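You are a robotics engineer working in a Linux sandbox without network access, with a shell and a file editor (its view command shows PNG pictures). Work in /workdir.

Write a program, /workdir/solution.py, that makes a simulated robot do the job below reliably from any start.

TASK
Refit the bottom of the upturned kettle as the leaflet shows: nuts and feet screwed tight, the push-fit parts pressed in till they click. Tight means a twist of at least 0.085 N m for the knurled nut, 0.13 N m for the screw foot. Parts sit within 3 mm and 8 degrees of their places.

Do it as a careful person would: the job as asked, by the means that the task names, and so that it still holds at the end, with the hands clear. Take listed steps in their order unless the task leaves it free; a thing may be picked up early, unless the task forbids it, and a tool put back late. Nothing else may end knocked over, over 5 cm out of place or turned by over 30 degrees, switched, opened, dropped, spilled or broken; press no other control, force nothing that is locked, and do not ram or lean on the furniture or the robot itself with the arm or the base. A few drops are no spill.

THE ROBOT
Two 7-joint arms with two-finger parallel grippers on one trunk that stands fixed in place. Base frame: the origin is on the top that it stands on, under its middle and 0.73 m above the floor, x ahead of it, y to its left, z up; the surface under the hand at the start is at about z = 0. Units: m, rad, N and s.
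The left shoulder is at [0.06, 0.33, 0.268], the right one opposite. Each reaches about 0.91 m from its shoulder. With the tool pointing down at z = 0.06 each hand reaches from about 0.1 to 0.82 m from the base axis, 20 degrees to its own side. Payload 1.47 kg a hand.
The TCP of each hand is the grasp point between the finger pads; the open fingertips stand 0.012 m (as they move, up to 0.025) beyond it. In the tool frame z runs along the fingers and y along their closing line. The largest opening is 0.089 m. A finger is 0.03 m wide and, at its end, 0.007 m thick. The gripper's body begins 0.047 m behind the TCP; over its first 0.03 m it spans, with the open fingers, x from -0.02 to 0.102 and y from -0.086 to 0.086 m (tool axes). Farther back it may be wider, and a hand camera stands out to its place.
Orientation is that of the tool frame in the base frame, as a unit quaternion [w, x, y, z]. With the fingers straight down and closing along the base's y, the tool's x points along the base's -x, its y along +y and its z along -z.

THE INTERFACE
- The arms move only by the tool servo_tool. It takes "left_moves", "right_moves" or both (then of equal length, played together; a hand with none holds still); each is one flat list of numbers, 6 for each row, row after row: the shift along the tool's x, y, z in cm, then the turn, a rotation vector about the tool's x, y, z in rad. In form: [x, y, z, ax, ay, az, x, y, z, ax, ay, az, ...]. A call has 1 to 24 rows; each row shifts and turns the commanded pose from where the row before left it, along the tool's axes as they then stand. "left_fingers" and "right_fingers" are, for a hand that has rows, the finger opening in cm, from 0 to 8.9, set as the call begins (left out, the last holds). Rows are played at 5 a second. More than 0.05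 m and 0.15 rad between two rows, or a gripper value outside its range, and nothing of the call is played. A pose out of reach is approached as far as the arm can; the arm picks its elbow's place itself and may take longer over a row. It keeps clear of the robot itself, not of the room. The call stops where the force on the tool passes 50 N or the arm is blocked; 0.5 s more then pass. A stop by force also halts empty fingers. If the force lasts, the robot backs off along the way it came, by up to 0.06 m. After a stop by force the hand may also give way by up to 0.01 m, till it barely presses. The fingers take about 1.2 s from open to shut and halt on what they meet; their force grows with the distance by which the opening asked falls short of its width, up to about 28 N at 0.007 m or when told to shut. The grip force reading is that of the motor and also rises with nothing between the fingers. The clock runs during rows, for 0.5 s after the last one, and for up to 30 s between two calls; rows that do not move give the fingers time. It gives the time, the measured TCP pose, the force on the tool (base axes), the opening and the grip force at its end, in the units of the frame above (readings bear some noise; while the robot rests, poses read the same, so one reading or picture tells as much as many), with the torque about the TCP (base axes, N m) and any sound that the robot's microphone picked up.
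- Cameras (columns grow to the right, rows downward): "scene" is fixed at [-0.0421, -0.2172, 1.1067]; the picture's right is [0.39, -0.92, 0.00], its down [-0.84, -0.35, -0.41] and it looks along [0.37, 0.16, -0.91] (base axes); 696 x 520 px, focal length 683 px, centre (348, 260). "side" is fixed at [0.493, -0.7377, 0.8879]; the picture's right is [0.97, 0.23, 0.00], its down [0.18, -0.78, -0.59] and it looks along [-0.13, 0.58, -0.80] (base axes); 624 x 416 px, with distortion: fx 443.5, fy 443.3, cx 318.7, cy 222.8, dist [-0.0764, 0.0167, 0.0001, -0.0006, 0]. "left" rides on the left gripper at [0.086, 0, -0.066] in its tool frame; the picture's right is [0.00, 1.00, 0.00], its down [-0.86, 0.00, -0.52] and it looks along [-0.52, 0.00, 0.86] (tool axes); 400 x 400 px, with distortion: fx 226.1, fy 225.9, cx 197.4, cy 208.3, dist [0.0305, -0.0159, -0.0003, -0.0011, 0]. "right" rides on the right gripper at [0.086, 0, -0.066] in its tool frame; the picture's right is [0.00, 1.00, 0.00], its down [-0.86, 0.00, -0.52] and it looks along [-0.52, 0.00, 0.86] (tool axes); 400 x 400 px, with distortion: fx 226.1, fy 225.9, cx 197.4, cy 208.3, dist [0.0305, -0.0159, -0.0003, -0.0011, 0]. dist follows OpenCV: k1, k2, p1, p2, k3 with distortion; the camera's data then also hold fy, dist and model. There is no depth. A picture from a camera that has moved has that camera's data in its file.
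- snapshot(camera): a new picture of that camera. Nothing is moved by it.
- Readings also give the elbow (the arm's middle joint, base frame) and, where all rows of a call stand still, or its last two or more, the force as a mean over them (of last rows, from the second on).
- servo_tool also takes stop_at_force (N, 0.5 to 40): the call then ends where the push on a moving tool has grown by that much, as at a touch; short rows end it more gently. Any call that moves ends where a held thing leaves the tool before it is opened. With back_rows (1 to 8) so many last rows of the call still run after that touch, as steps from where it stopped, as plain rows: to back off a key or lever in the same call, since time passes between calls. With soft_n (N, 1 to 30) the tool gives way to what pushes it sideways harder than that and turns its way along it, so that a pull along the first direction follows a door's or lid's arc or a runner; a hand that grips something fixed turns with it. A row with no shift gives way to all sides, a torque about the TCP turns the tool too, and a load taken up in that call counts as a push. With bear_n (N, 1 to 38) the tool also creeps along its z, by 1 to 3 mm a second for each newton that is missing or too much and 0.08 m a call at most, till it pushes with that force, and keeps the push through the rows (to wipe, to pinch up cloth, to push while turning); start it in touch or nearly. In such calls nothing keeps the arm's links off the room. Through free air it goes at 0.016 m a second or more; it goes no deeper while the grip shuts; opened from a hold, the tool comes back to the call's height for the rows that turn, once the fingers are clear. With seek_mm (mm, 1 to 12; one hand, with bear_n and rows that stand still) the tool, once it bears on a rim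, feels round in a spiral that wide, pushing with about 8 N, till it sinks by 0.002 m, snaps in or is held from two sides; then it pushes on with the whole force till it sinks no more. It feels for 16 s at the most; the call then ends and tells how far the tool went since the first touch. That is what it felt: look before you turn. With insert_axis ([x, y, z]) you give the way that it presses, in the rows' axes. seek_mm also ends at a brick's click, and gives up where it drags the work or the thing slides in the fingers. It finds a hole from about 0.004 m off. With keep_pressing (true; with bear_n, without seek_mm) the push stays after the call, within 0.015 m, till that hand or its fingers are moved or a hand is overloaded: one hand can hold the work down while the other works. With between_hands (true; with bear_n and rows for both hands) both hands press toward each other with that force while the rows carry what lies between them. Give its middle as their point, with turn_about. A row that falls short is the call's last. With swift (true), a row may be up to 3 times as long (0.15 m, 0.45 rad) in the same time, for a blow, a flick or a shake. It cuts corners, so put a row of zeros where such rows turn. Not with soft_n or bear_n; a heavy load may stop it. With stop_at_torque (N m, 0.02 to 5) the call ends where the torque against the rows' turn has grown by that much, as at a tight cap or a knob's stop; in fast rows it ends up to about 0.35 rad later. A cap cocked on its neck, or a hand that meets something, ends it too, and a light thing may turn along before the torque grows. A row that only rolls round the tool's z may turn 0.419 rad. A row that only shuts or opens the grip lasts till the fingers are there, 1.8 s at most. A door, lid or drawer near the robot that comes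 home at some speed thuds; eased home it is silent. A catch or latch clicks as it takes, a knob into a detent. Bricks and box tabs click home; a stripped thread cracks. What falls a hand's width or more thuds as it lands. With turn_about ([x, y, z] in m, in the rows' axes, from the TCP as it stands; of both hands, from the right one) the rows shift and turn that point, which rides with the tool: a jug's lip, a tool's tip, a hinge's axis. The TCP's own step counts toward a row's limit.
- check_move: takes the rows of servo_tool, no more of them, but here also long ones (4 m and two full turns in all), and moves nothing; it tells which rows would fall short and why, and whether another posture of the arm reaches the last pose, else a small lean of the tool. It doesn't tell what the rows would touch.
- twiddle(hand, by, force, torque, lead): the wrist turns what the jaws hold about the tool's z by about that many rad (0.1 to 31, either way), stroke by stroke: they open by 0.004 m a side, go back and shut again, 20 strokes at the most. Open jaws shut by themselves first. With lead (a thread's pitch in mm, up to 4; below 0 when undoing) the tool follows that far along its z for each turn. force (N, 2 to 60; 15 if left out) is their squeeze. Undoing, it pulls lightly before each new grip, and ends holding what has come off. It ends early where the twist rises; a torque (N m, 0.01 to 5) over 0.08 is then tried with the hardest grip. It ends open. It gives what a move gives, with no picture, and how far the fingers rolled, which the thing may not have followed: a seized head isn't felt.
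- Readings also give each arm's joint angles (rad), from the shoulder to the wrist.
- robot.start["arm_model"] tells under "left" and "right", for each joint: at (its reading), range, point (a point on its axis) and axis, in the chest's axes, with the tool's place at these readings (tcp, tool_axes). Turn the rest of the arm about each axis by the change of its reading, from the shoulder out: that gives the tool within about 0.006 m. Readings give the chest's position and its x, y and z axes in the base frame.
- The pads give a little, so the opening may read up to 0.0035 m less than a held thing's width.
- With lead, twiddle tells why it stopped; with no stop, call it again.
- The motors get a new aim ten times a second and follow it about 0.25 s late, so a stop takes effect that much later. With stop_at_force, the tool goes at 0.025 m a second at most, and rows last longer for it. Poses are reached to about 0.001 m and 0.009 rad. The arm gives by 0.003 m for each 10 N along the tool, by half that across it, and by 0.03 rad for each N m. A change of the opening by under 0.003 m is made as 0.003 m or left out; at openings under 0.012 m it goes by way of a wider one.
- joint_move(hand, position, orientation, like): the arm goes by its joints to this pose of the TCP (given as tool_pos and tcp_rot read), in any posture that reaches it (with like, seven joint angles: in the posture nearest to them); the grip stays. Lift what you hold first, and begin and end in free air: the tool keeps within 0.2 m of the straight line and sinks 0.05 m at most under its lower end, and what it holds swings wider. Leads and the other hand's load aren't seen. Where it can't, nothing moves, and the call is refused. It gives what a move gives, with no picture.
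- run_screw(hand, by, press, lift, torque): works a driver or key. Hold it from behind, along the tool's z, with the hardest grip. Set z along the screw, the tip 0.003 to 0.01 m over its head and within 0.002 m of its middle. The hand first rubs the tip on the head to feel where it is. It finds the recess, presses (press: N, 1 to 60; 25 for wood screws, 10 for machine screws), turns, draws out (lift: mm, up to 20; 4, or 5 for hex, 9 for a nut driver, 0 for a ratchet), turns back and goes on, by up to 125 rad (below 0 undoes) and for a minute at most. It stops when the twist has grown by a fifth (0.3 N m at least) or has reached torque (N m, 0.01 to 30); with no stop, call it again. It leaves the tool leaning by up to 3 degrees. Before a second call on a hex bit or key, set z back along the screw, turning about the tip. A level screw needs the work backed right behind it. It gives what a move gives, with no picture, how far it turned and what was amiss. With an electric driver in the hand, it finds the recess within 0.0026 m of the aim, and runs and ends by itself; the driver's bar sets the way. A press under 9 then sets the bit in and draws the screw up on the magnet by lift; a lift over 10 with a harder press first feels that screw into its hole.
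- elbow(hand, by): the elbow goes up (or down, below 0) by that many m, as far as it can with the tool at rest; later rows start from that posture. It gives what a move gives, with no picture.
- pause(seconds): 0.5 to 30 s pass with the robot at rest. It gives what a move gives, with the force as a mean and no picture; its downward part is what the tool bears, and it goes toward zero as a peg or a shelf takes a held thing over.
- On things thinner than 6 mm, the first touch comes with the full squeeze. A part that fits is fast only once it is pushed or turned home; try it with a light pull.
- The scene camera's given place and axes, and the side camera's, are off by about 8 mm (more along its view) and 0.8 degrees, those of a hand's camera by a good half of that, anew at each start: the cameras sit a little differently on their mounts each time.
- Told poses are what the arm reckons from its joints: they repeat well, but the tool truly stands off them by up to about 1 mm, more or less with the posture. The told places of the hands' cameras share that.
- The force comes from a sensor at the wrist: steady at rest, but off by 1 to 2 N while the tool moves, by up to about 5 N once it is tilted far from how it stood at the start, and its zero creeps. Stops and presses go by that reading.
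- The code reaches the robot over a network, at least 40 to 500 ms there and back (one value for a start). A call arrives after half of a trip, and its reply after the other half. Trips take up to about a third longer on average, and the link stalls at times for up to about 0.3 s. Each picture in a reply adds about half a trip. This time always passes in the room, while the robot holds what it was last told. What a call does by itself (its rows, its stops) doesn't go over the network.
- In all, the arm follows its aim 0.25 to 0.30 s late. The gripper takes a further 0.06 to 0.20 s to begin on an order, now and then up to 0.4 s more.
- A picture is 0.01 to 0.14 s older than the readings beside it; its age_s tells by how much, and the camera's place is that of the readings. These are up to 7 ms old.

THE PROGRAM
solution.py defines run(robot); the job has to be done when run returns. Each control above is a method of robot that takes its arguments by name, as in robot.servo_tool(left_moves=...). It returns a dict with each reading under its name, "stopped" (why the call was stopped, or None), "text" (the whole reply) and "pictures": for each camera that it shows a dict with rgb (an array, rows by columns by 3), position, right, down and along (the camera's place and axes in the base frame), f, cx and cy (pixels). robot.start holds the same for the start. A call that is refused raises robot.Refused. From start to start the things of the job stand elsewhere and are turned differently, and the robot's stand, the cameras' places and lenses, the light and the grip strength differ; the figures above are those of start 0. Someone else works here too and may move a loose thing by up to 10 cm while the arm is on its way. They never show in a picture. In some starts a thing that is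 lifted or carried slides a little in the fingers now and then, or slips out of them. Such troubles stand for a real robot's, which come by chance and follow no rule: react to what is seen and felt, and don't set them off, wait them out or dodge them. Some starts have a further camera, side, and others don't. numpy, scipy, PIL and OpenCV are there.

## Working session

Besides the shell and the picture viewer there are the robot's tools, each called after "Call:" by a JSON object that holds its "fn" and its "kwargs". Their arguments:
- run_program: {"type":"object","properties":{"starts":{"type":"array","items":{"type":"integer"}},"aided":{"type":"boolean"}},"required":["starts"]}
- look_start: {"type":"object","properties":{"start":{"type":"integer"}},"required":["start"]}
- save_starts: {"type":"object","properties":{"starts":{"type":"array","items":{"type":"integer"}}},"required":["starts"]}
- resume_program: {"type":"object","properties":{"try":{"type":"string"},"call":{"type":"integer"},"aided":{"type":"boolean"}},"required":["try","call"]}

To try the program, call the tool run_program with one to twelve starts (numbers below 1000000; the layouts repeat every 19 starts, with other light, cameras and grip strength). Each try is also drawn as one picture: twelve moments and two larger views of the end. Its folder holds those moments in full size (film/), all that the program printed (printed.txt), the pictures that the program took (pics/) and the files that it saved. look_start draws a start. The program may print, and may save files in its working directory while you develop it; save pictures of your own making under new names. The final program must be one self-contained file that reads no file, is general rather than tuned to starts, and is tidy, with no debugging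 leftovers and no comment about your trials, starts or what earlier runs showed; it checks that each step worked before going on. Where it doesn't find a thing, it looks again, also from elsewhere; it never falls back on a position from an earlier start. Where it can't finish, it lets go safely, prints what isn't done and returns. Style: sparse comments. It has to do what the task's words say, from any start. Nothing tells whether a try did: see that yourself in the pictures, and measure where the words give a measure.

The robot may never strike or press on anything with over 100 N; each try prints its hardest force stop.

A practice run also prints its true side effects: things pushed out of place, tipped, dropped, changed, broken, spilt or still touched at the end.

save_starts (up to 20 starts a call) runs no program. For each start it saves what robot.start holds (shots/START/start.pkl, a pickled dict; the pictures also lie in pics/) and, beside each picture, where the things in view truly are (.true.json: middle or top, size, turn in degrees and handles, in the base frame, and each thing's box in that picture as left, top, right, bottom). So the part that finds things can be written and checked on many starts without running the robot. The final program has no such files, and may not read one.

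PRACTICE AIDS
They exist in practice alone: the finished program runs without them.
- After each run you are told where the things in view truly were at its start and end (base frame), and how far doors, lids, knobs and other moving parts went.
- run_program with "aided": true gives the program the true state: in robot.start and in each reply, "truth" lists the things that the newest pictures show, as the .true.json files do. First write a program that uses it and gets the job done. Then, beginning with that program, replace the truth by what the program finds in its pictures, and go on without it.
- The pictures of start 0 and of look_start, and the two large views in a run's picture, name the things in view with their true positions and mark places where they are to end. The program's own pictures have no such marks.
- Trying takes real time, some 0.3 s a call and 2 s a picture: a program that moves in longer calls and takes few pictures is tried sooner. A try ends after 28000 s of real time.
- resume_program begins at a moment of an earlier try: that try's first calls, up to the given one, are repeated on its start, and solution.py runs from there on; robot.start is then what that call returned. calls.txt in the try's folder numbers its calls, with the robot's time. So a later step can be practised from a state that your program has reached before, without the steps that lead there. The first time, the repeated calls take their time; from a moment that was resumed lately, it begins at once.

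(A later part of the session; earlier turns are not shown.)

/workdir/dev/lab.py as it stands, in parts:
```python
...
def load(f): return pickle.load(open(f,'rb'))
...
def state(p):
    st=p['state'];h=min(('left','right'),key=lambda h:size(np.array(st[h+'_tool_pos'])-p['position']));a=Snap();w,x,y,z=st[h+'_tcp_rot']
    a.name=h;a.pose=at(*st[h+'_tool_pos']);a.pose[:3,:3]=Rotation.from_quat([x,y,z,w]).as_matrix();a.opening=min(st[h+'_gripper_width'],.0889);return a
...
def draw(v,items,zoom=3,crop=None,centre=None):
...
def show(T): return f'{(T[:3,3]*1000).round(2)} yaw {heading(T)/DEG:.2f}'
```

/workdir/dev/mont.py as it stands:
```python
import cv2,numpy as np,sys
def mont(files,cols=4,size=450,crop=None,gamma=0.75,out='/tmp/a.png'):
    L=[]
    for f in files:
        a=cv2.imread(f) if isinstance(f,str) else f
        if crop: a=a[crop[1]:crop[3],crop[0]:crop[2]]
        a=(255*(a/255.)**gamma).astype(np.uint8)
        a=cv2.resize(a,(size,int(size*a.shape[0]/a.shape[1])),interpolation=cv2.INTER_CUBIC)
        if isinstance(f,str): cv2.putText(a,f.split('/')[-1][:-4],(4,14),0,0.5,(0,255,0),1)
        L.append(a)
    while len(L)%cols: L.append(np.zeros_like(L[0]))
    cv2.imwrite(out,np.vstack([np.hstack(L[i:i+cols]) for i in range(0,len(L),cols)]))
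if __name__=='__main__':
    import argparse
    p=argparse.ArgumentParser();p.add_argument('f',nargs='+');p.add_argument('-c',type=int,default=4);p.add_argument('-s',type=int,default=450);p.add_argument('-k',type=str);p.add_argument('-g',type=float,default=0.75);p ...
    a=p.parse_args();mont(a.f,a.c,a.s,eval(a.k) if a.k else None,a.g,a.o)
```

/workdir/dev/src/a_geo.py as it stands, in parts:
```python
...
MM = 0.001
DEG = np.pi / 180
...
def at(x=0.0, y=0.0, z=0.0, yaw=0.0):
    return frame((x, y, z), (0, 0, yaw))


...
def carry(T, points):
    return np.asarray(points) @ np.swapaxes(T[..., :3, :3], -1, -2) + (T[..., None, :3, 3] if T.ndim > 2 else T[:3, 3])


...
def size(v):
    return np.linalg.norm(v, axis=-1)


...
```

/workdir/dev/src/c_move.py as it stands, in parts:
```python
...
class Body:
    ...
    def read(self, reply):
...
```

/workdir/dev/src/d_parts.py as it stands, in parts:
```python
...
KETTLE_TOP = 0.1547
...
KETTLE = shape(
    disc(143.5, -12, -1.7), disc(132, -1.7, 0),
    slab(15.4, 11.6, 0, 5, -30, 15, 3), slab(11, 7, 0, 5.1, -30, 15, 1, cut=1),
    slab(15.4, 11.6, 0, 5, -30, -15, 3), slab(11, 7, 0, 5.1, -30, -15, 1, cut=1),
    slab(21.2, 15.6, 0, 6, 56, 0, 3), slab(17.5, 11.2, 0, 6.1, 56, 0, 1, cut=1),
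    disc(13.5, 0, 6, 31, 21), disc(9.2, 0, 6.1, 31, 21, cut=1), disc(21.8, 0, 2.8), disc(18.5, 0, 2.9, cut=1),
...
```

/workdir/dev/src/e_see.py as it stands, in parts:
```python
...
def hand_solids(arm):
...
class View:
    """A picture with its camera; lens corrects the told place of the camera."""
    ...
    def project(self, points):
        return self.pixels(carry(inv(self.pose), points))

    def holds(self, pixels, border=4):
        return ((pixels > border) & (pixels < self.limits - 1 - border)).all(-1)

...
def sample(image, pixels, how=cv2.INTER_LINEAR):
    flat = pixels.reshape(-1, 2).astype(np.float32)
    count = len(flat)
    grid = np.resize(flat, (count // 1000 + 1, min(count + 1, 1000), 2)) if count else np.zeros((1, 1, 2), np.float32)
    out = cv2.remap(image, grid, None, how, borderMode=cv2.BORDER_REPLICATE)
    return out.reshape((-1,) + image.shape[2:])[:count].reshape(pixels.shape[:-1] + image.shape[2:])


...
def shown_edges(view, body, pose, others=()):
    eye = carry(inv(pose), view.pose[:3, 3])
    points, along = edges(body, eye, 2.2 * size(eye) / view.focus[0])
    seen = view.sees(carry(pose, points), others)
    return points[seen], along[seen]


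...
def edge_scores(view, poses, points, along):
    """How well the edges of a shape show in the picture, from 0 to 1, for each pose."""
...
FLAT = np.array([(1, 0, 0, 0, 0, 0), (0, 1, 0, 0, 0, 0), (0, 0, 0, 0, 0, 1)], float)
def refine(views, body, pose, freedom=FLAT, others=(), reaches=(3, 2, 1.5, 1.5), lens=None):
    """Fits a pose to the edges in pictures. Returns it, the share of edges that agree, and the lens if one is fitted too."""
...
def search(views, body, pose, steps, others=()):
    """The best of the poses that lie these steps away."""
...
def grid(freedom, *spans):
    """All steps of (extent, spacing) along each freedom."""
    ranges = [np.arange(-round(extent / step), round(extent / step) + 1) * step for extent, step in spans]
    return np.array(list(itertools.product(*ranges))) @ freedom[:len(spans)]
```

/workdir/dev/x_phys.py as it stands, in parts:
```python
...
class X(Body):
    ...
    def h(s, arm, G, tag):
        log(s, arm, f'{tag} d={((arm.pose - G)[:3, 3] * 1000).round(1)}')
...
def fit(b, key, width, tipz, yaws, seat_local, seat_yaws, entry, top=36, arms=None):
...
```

View /tmp/a.png

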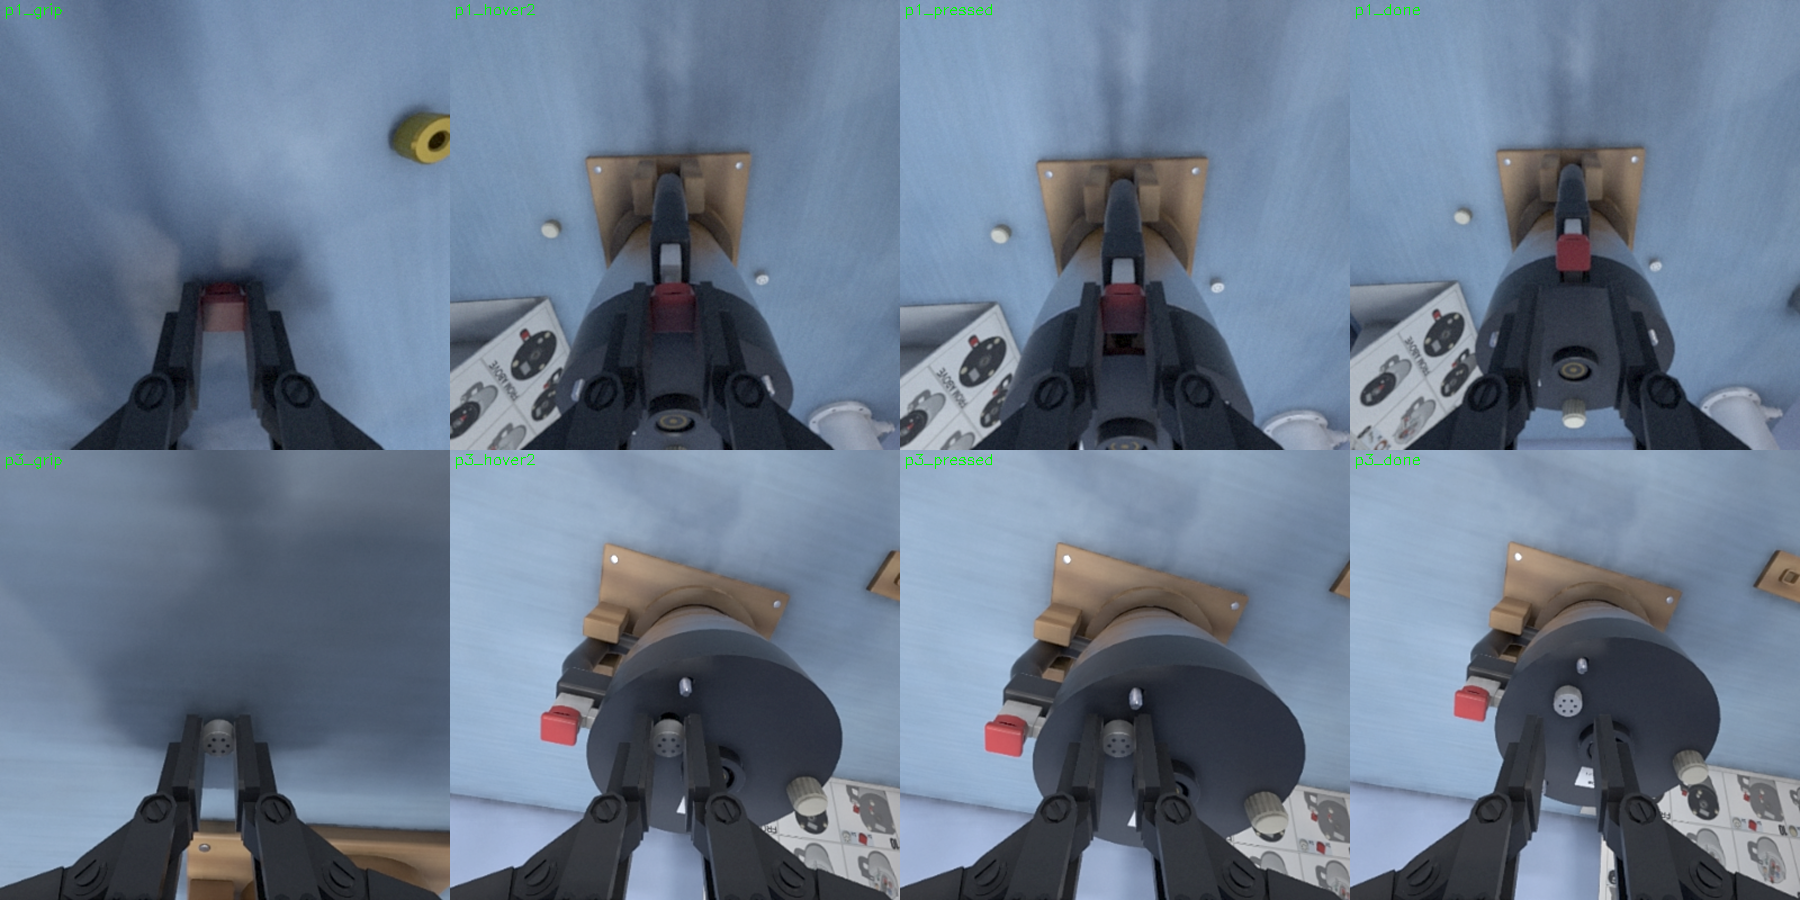

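```bash
cd /workdir
ls runs/002_start0 runs/003_start0 | head -60; ls runs/*/ | grep -i leaf
```

```text
runs/002_start0:
calls.txt
film
film.png
ket0.pkl
ket0.png
ket1.pkl
ket1.png
ket2.pkl
ket2.png
ket3.pkl
ket3.png
ket4.pkl
ket4.png
leaf0.pkl
leaf0.png
leaf1.pkl
leaf1.png
leaf2.pkl
leaf2.png
leaf3.pkl
leaf3.png
leaf4.pkl
leaf4.png
leaf5.pkl
leaf5.png
leaf6.pkl
leaf6.png
leaf7.pkl
leaf7.png
leaf8.pkl
leaf8.png
pics
printed.txt
solution.py

runs/003_start0:
arm0.pkl
arm0.png
arm1.pkl
arm1.png
arm2.pkl
arm2.png
arm3.pkl
arm3.png
arm4.pkl
arm4.png
blue0.pkl
blue0.png
blue1.pkl
blue1.png
blue2.pkl
blue2.png
blue3.pkl
blue3.png
calls.txt
film
film.png
hold0.pkl
hold0.png
leaf0.pkl
leaf0.png
leaf1.pkl
leaf1.png
leaf2.pkl
leaf2.png
leaf3.pkl
leaf3.png
leaf4.pkl
leaf4.png
leaf5.pkl
leaf5.png
leaf6.pkl
leaf6.png
leaf7.pkl
leaf7.png
leaf8.pkl
leaf8.png
```

```bash
cd /workdir; python3 - <<'E'
import sys,cv2,numpy as np;sys.path.insert(0,'dev')
from mont import mont
L=[]
for i in range(19):
    import pickle;s=pickle.load(open(f'shots/{i}/start.pkl','rb'));a=s['pictures']['scene']['rgb'][:,:,::-1].copy();a=cv2.resize(a,(640,480));cv2.putText(a,str(i),(5,30),0,1,(0,255,0),2);L.append(a)
mont(L,4,500,gamma=.9)
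E
```

```text
(no output)
```

View /tmp/a.png

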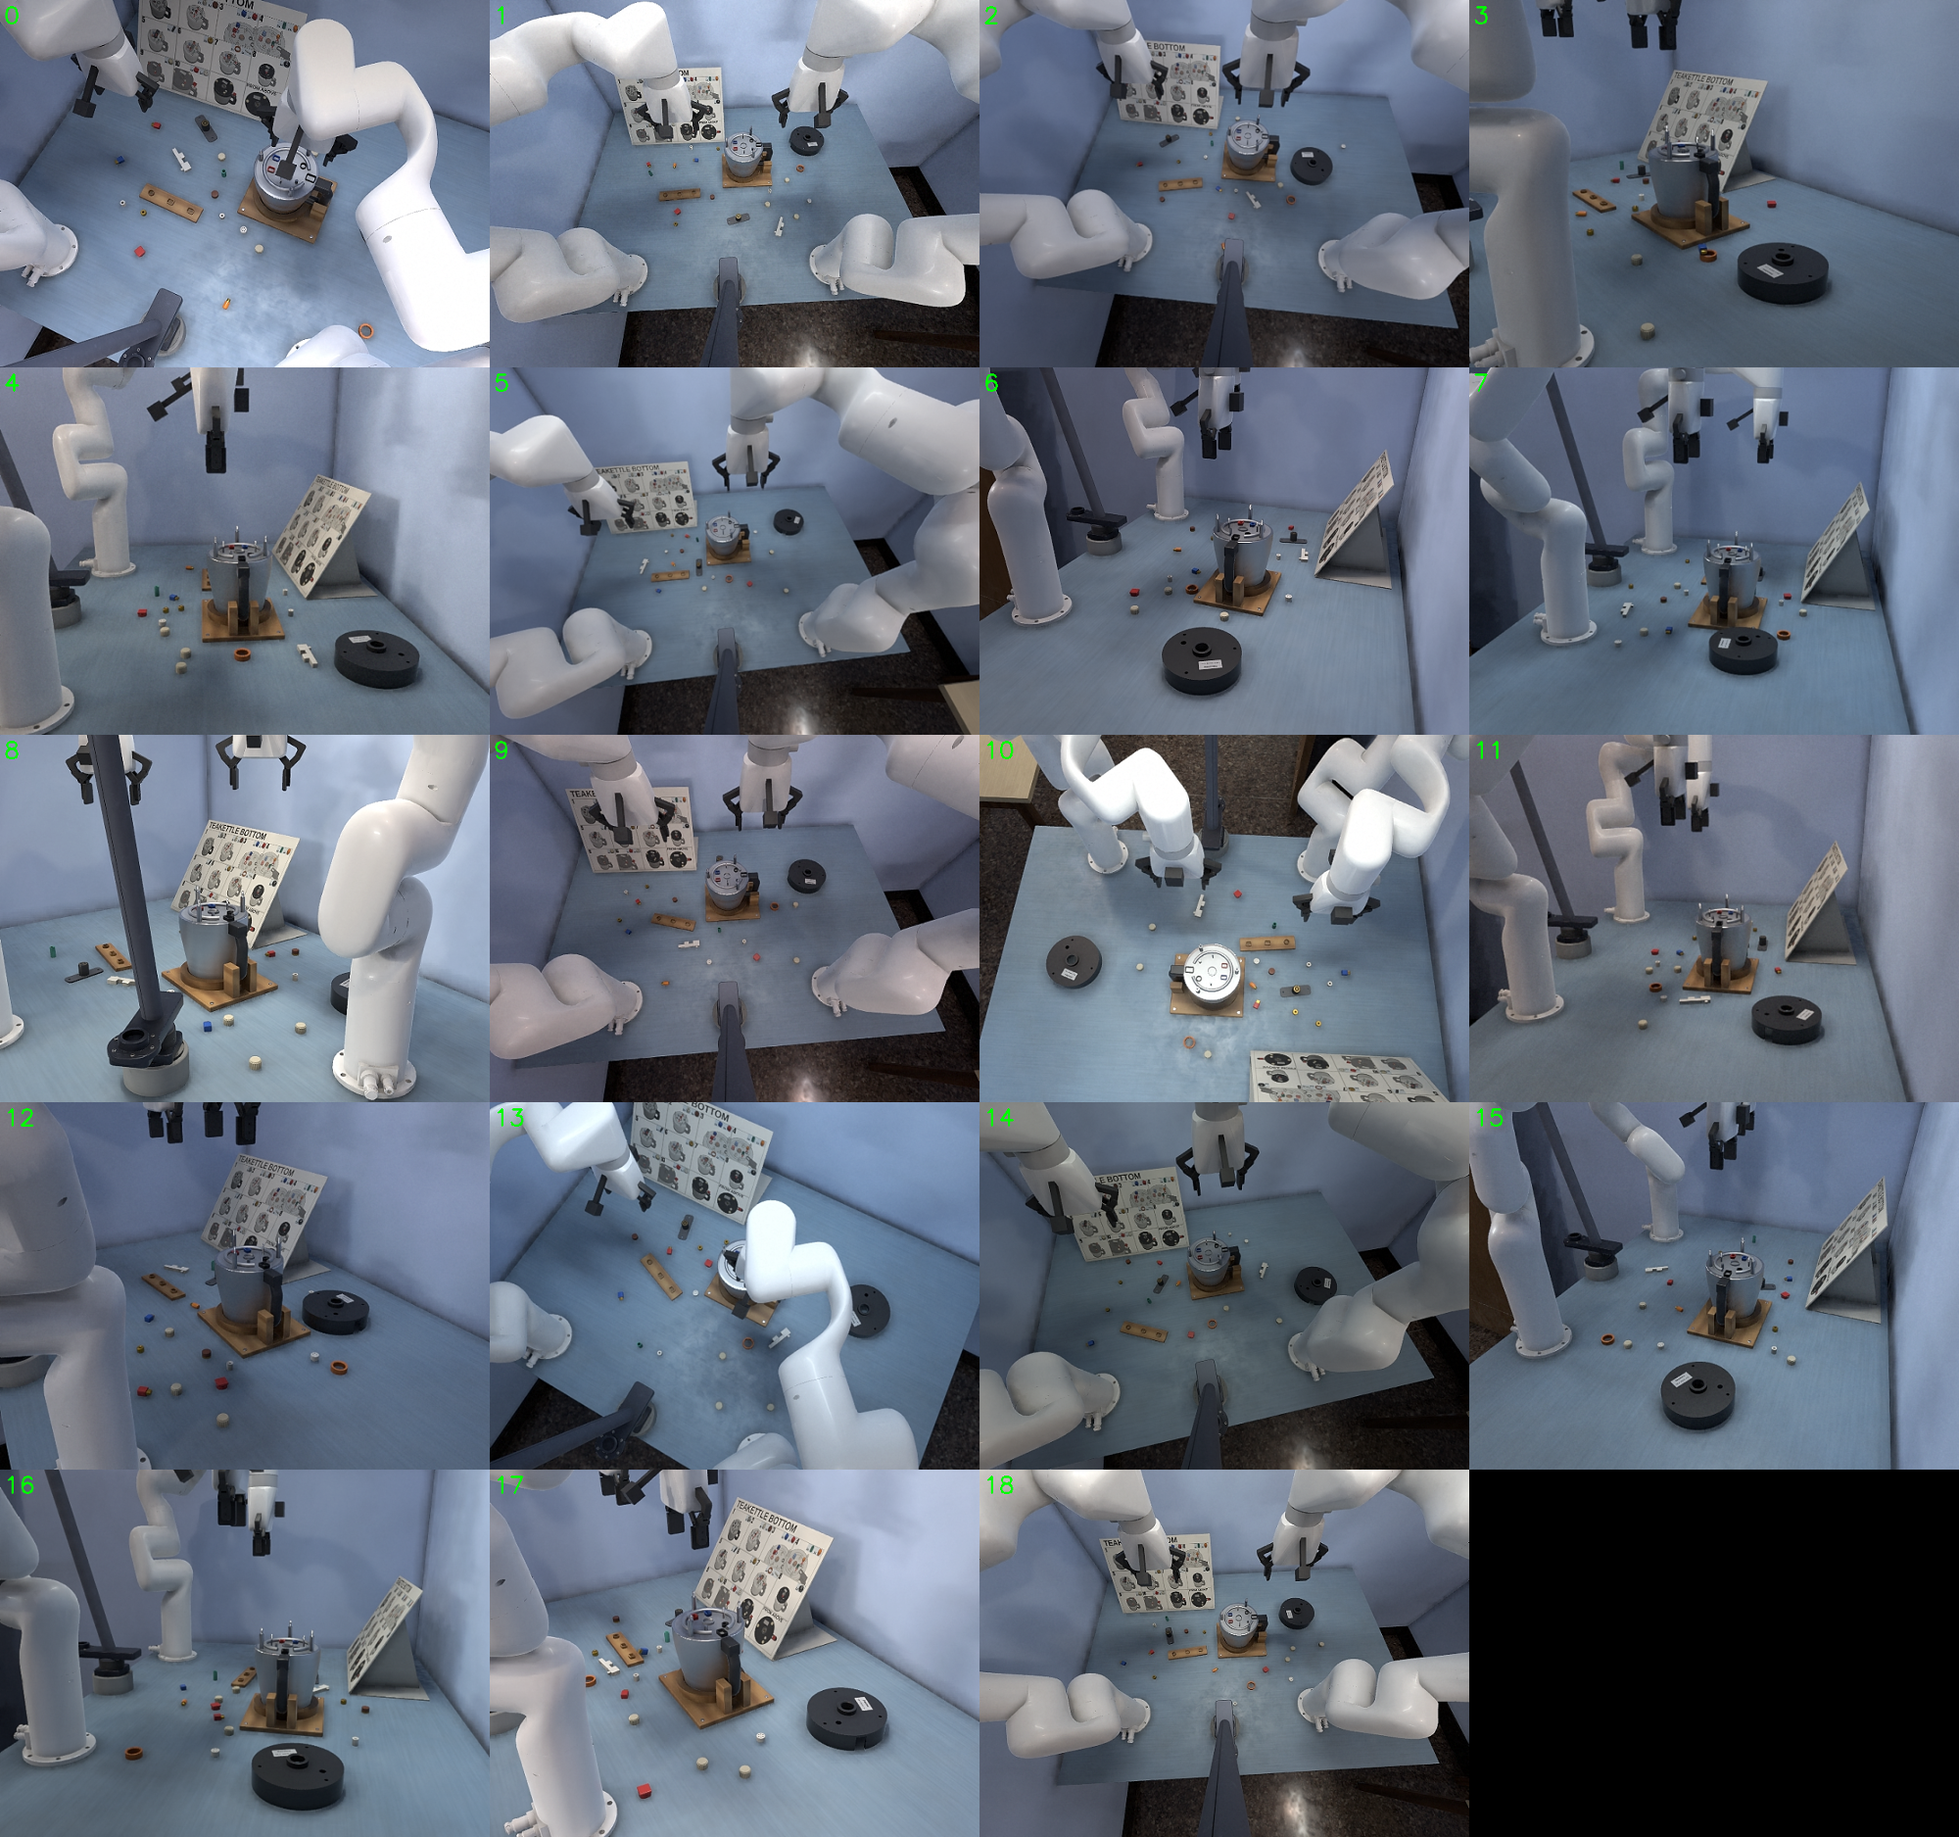

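```bash
cd /workdir; python3 - <<'E'
import sys,cv2,numpy as np,pickle;sys.path.insert(0,'dev')
from mont import mont
L=[]
for i in range(19):
    s=pickle.load(open(f'shots/{i}/start.pkl','rb'))
    for h in('left','right'):
        a=s['pictures'][h]['rgb'][::-1,::-1,::-1].copy();cv2.putText(a,f'{i}{h[0]}',(5,30),0,1,(0,255,0),2);L.append(a)
    print(i,np.round(s['left_tool_pos'],2),np.round(s['left_tcp_rot'],2),np.round(s['right_tool_pos'],2),np.round(s['right_tcp_rot'],2),list(s['pictures']))
mont(L,8,250,gamma=.9)
E
```

```text
0 [0.34 0.2  0.35] [0. 0. 1. 0.] [ 0.36 -0.15  0.36] [ 0.  0.  1. -0.] ['scene', 'right', 'left', 'side']
1 [0.37 0.12 0.33] [0. 0. 1. 0.] [ 0.33 -0.2   0.38] [0. 0. 1. 0.] ['scene', 'right', 'left', 'side']
2 [0.38 0.27 0.34] [0. 0. 1. 0.] [ 0.32 -0.04  0.4 ] [0. 0. 1. 0.] ['scene', 'right', 'left', 'side']
3 [0.32 0.22 0.39] [0. 0. 1. 0.] [ 0.38 -0.09  0.37] [-0. -0.  1.  0.] ['scene', 'right', 'left', 'side']
4 [0.37 0.13 0.42] [0. 0. 1. 0.] [ 0.35 -0.18  0.36] [0. 0. 1. 0.] ['scene', 'right', 'left', 'side']
5 [0.35 0.3  0.33] [0. 0. 1. 0.] [ 0.38 -0.09  0.42] [0. 0. 1. 0.] ['scene', 'right', 'left', 'side']
6 [0.32 0.23 0.41] [0. 0. 1. 0.] [ 0.39 -0.06  0.34] [0. 0. 1. 0.] ['scene', 'right', 'left', 'side']
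7 [0.46 0.08 0.37] [0. 0. 1. 0.] [ 0.32 -0.23  0.41] [-0.  0.  1.  0.] ['scene', 'right', 'left', 'side']
8 [0.34 0.19 0.38] [0. 0. 1. 0.] [ 0.38 -0.11  0.41] [0. 0. 1. 0.] ['scene', 'right', 'left', 'side']
9 [0.35 0.17 0.39] [0. 0. 1. 0.] [ 0.38 -0.1   0.39] [-0.  0.  1.  0.] ['scene', 'right', 'left', 'side']
10 [0.37 0.28 0.34] [0. 0. 1. 0.] [ 0.32 -0.04  0.37] [0. 0. 1. 0.] ['scene', 'right', 'left', 'side']
11 [0.35 0.18 0.35] [0. 0. 1. 0.] [ 0.36 -0.16  0.42] [0. 0. 1. 0.] ['scene', 'right', 'left', 'side']
12 [0.37 0.13 0.38] [0. 0. 1. 0.] [ 0.36 -0.16  0.42] [-0.  0.  1.  0.] ['scene', 'right', 'left', 'side']
13 [0.41 0.21 0.32] [ 0. -0.  1. -0.] [ 0.36 -0.16  0.34] [ 0. -0.  1.  0.] ['scene', 'right', 'left', 'side']
14 [0.34 0.19 0.4 ] [0. 0. 1. 0.] [ 0.38 -0.11  0.43] [ 0.  0.  1. -0.] ['scene', 'right', 'left', 'side']
15 [0.34 0.36 0.39] [0. 0. 1. 0.] [0.39 0.02 0.38] [0. 0. 1. 0.] ['scene', 'right', 'left', 'side']
16 [0.36 0.14 0.35] [0. 0. 1. 0.] [ 0.35 -0.17  0.42] [0. 0. 1. 0.] ['scene', 'right', 'left', 'side']
17 [0.35 0.18 0.35] [0. 0. 1. 0.] [ 0.37 -0.11  0.34] [ 0. -0.  1. -0.] ['scene', 'right', 'left', 'side']
18 [0.36 0.16 0.36] [ 0.  0.  1. -0.] [ 0.34 -0.19  0.37] [-0.  0.  1.  0.] ['scene', 'right', 'left', 'side']
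```

View /tmp/a.png

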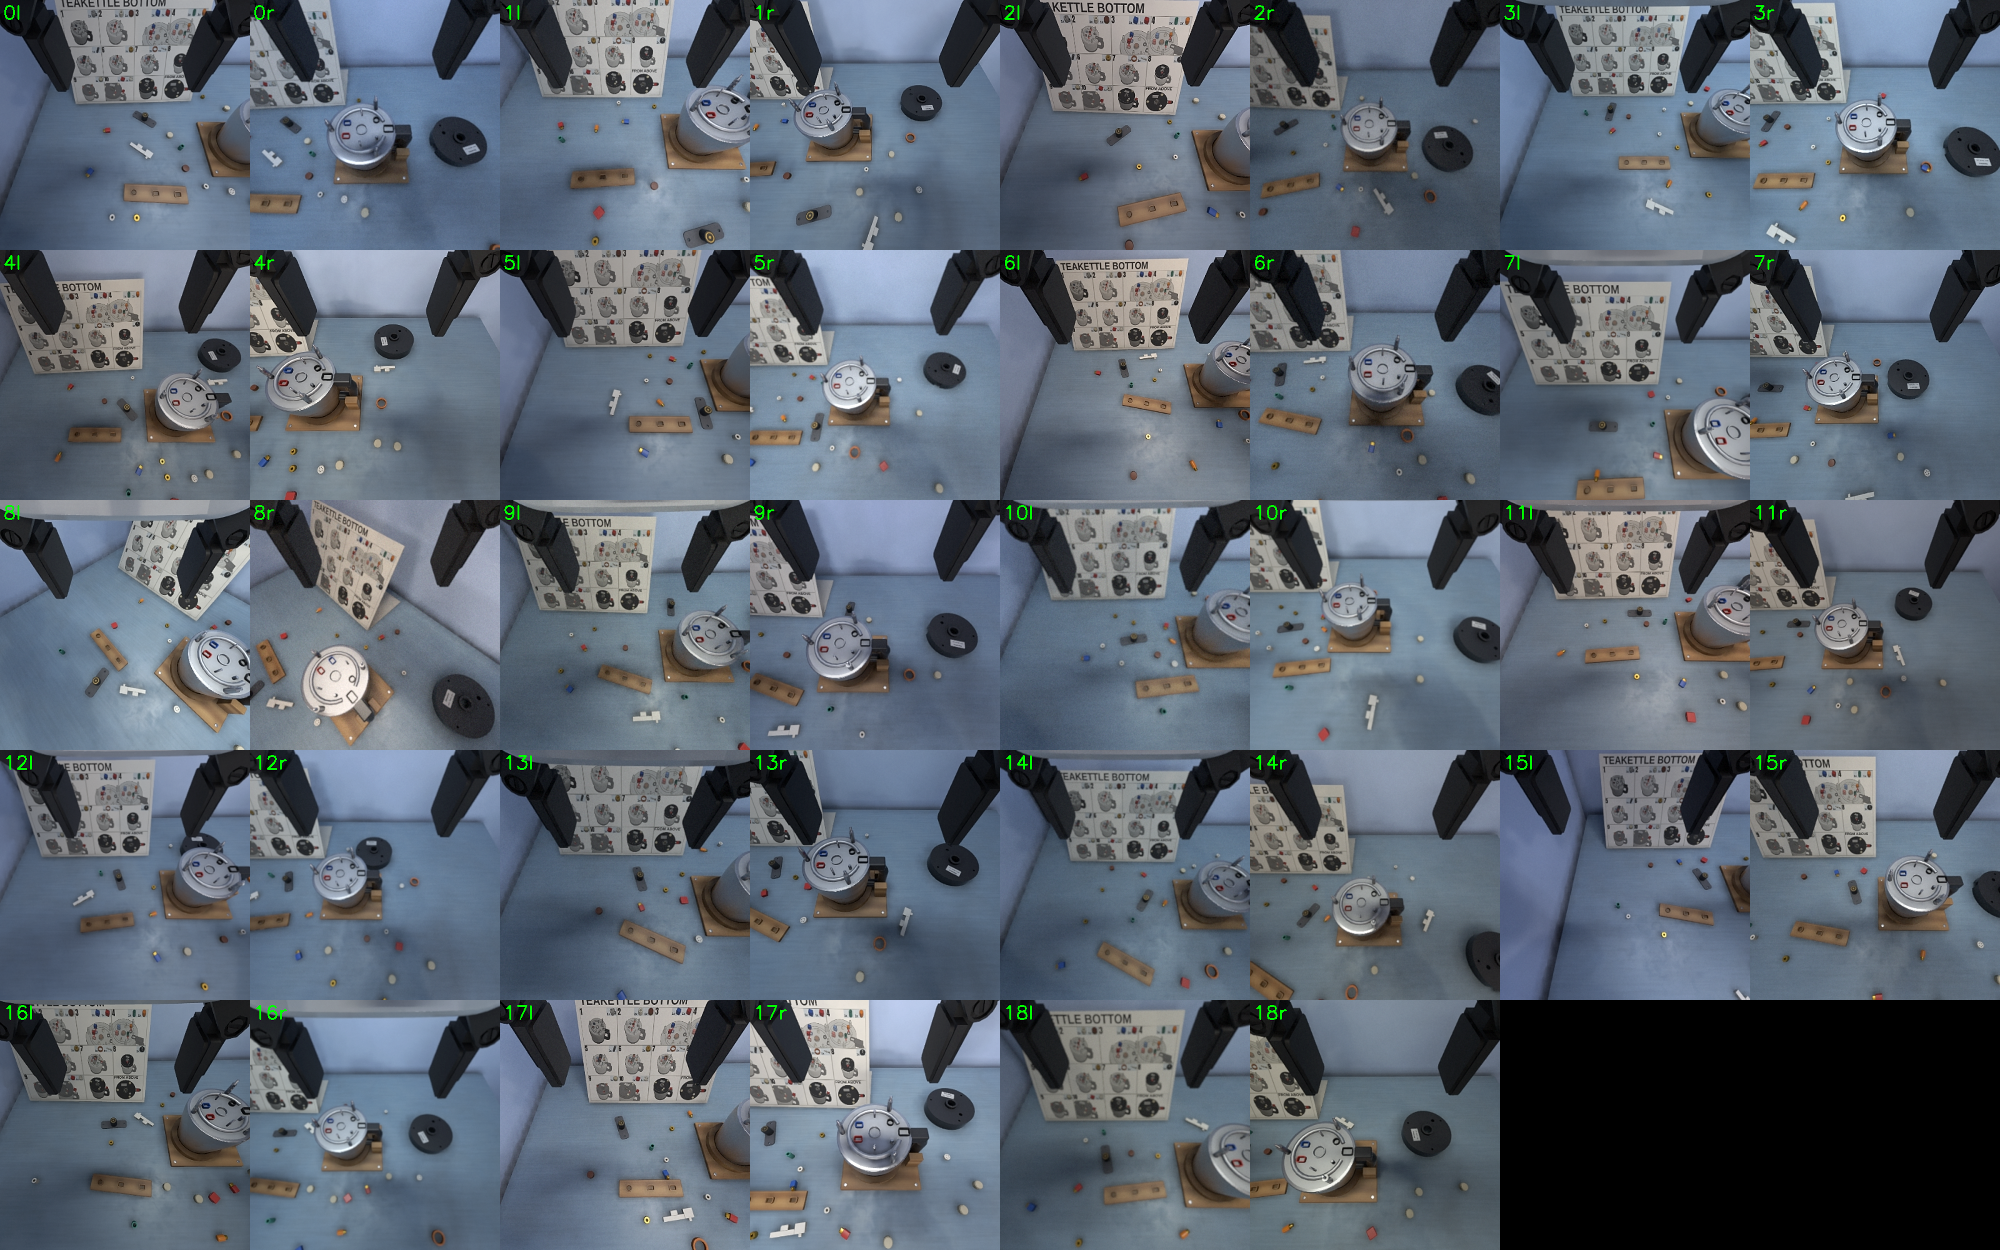

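```bash
cd /workdir/dev; cat > src/f_find.py <<'E'


# ---------------------------------------------------------------- finding the big things

CELL = 2.5 * MM


def level_cells(middle, reach, z):
    """A square of points on a level; rows run along the middle's x, columns along its y."""
    steps = np.arange(-reach, reach, CELL)
    x, y = np.meshgrid(steps, steps, indexing="ij")
    return carry(middle, np.dstack([x, y, np.full_like(x, z)]))


def grain(view, cells, knee=6.0):
    """The edges that a picture shows on a level, as complex numbers with the angle of the slope doubled."""
    pixels = view.project(cells)
    plan = cv2.GaussianBlur(sample(view.soft, pixels), (0, 0), 1)
    slope = np.gradient(plan, axis=0) + 1j * np.gradient(plan, axis=1)
    doubled = (slope ** 2).sum(-1)
    return doubled / (np.abs(doubled) + knee ** 2) * view.holds(pixels)


def spot_kettle(view):
    """The kettle's pose from one picture, and how well it fits."""
    cells = level_cells(at(0.45), 0.5, KETTLE_TOP)
    field = grain(view, cells)
    x, y = np.mgrid[-32:33, -32:33] * CELL
    ring = np.exp(2j * np.arctan2(y, x)) * (np.abs(np.hypot(x, y) - 0.07) < 0.005)
    votes = cv2.filter2D(field.real.copy(), -1, ring.real.copy()) + cv2.filter2D(field.imag.copy(), -1, ring.imag.copy())
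    pose = at(*cells.reshape(-1, 3)[votes.argmax()])
    towards = view.pose[:3, 3] - pose[:3, 3]
    free = np.vstack([FLAT[:2], np.r_[towards / size(towards), 0, 0, 0], FLAT[2]])
    pose = search([view], KETTLE[:2], pose, grid(free, (0.006, 0.0015), (0.006, 0.0015), (0.018, 0.006)))
    turned = [search([view], KETTLE, pose @ at(yaw=yaw), grid(FLAT[::-1], (0.14, 0.035))) for yaw in np.arange(20) * 18 * DEG]
    turned.sort(key=lambda T: -edge_scores(view, T[None], *shown_edges(view, KETTLE, T))[0])
    return max((refine([view], KETTLE, T, free)[:2] for T in turned[:3]), key=lambda fit: fit[1])
E
cat >> lab.py <<'E'
STARTS=list(range(19))+[19,22,27,1008,5003]
def sviews(i):
    s=load(f'/workdir/shots/{i}/start.pkl');out=[]
    for h in('left','right'):
        p=dict(s['pictures'][h]);p['state']=s;a=state(p);v=View(p,screens=hand_solids(a));v.arm=a;out.append(v)
    return out
E
cat > /tmp/t.py <<'E'
exec(open('/workdir/dev/lab.py').read())
K={};L=[]
for i in STARTS:
    t=time.time();vs=sviews(i);r=[spot_kettle(v) for v in vs];print(i,*[f'{show(T)} {a:.2f} |' for T,a in r],round(time.time()-t,1))
    j=np.argmax([a for T,a in r]);K[i]=r[j][0];L.append(draw(vs[j],[(K[i],KETTLE)],2,170))
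pickle.dump(K,open('/workdir/dev/ket.pkl','wb'));mont(L,6,330)
E
python3 /tmp/t.py
```

```text
0 [378.79 123.71 168.3 ] yaw 58.30 0.16 | [ 409.91 -121.08  160.73] yaw -89.11 0.68 | 1.9
1 [455.75 -74.9  150.16] yaw -92.25 0.37 | [454.29 -67.48 139.59] yaw -86.46 0.41 | 1.9
2 [612.54 218.5  142.49] yaw -119.65 0.39 | [408.21 -18.8  154.84] yaw -90.04 0.69 | 1.8
3 [452.38 -72.39 152.79] yaw -90.75 0.68 | [458.5  -69.5  150.35] yaw -90.22 0.73 | 1.7
4 [404.52 -20.23 160.01] yaw -89.45 0.70 | [407.41 -15.94 156.37] yaw -90.16 0.70 | 1.8
5 [628.48 218.66 147.48] yaw 86.44 0.39 | [464.59 -19.15 149.66] yaw -90.06 0.64 | 1.9
6 [397.15 155.16 171.  ] yaw 51.48 0.18 | [454.94 -71.58 154.71] yaw -89.98 0.72 | 1.8
7 [ 408.6  -121.52  144.4 ] yaw -89.60 0.72 | [ 406.55 -116.05  150.02] yaw -89.84 0.72 | 1.7
8 [341.23 -16.33 145.85] yaw -135.04 0.70 | [345.14 -18.85 155.82] yaw -134.60 0.71 | 1.9
9 [409.13 -26.19 149.68] yaw -89.92 0.69 | [408.3  -20.01 159.61] yaw -90.26 0.71 | 1.8
10 [453.75  34.75 152.25] yaw -91.13 0.39 | [459.45  31.34 151.18] yaw -90.20 0.64 | 1.8
11 [455.55 -71.44 148.79] yaw -90.01 0.65 | [460.15 -64.39 151.75] yaw -90.12 0.71 | 1.8
12 [453.46 -63.98 162.45] yaw -89.13 0.44 | [454.83 -68.04 157.95] yaw -90.42 0.65 | 1.8
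13 [625.05 143.44 159.37] yaw 81.87 0.32 | [446.55 -70.34 158.86] yaw -89.81 0.71 | 1.9
14 [880.12 377.82 152.  ] yaw -60.76 0.45 | [403.04 -69.33 152.3 ] yaw -89.82 0.70 | 1.9
15 [647.64 337.94 159.61] yaw 90.43 0.32 | [453.36 -68.93 157.4 ] yaw -90.06 0.73 | 1.8
16 [456.58 -66.11 153.43] yaw -89.44 0.70 | [453.26 -69.61 143.39] yaw -89.72 0.63 | 1.8
17 [928.95  -2.37 160.92] yaw -102.40 0.46 | [ 408.4  -112.01  156.24] yaw -89.68 0.66 | 1.9
18 [354.35 -72.53 159.12] yaw -89.80 0.64 | [349.57 -73.49 156.68] yaw -89.96 0.72 | 1.8
19 [915.74 391.45 150.48] yaw -124.94 0.43 | [ 405.06 -115.89  159.47] yaw -89.90 0.65 | 2.0
22 [394.26  27.66 141.34] yaw -108.17 0.25 | [457.92 -71.15 154.81] yaw -89.93 0.66 | 1.7
27 [345.61  -7.97 165.66] yaw -136.68 0.46 | [343.41 -19.23 153.03] yaw -134.96 0.74 | 1.9
1008 [455.12 -68.91 145.65] yaw -90.11 0.70 | [457.72 -70.65 153.12] yaw -89.84 0.72 | 1.8
5003 [451.93 -69.51 151.76] yaw -89.95 0.43 | [459.21 -72.75 155.41] yaw -90.13 0.73 | 1.7
```

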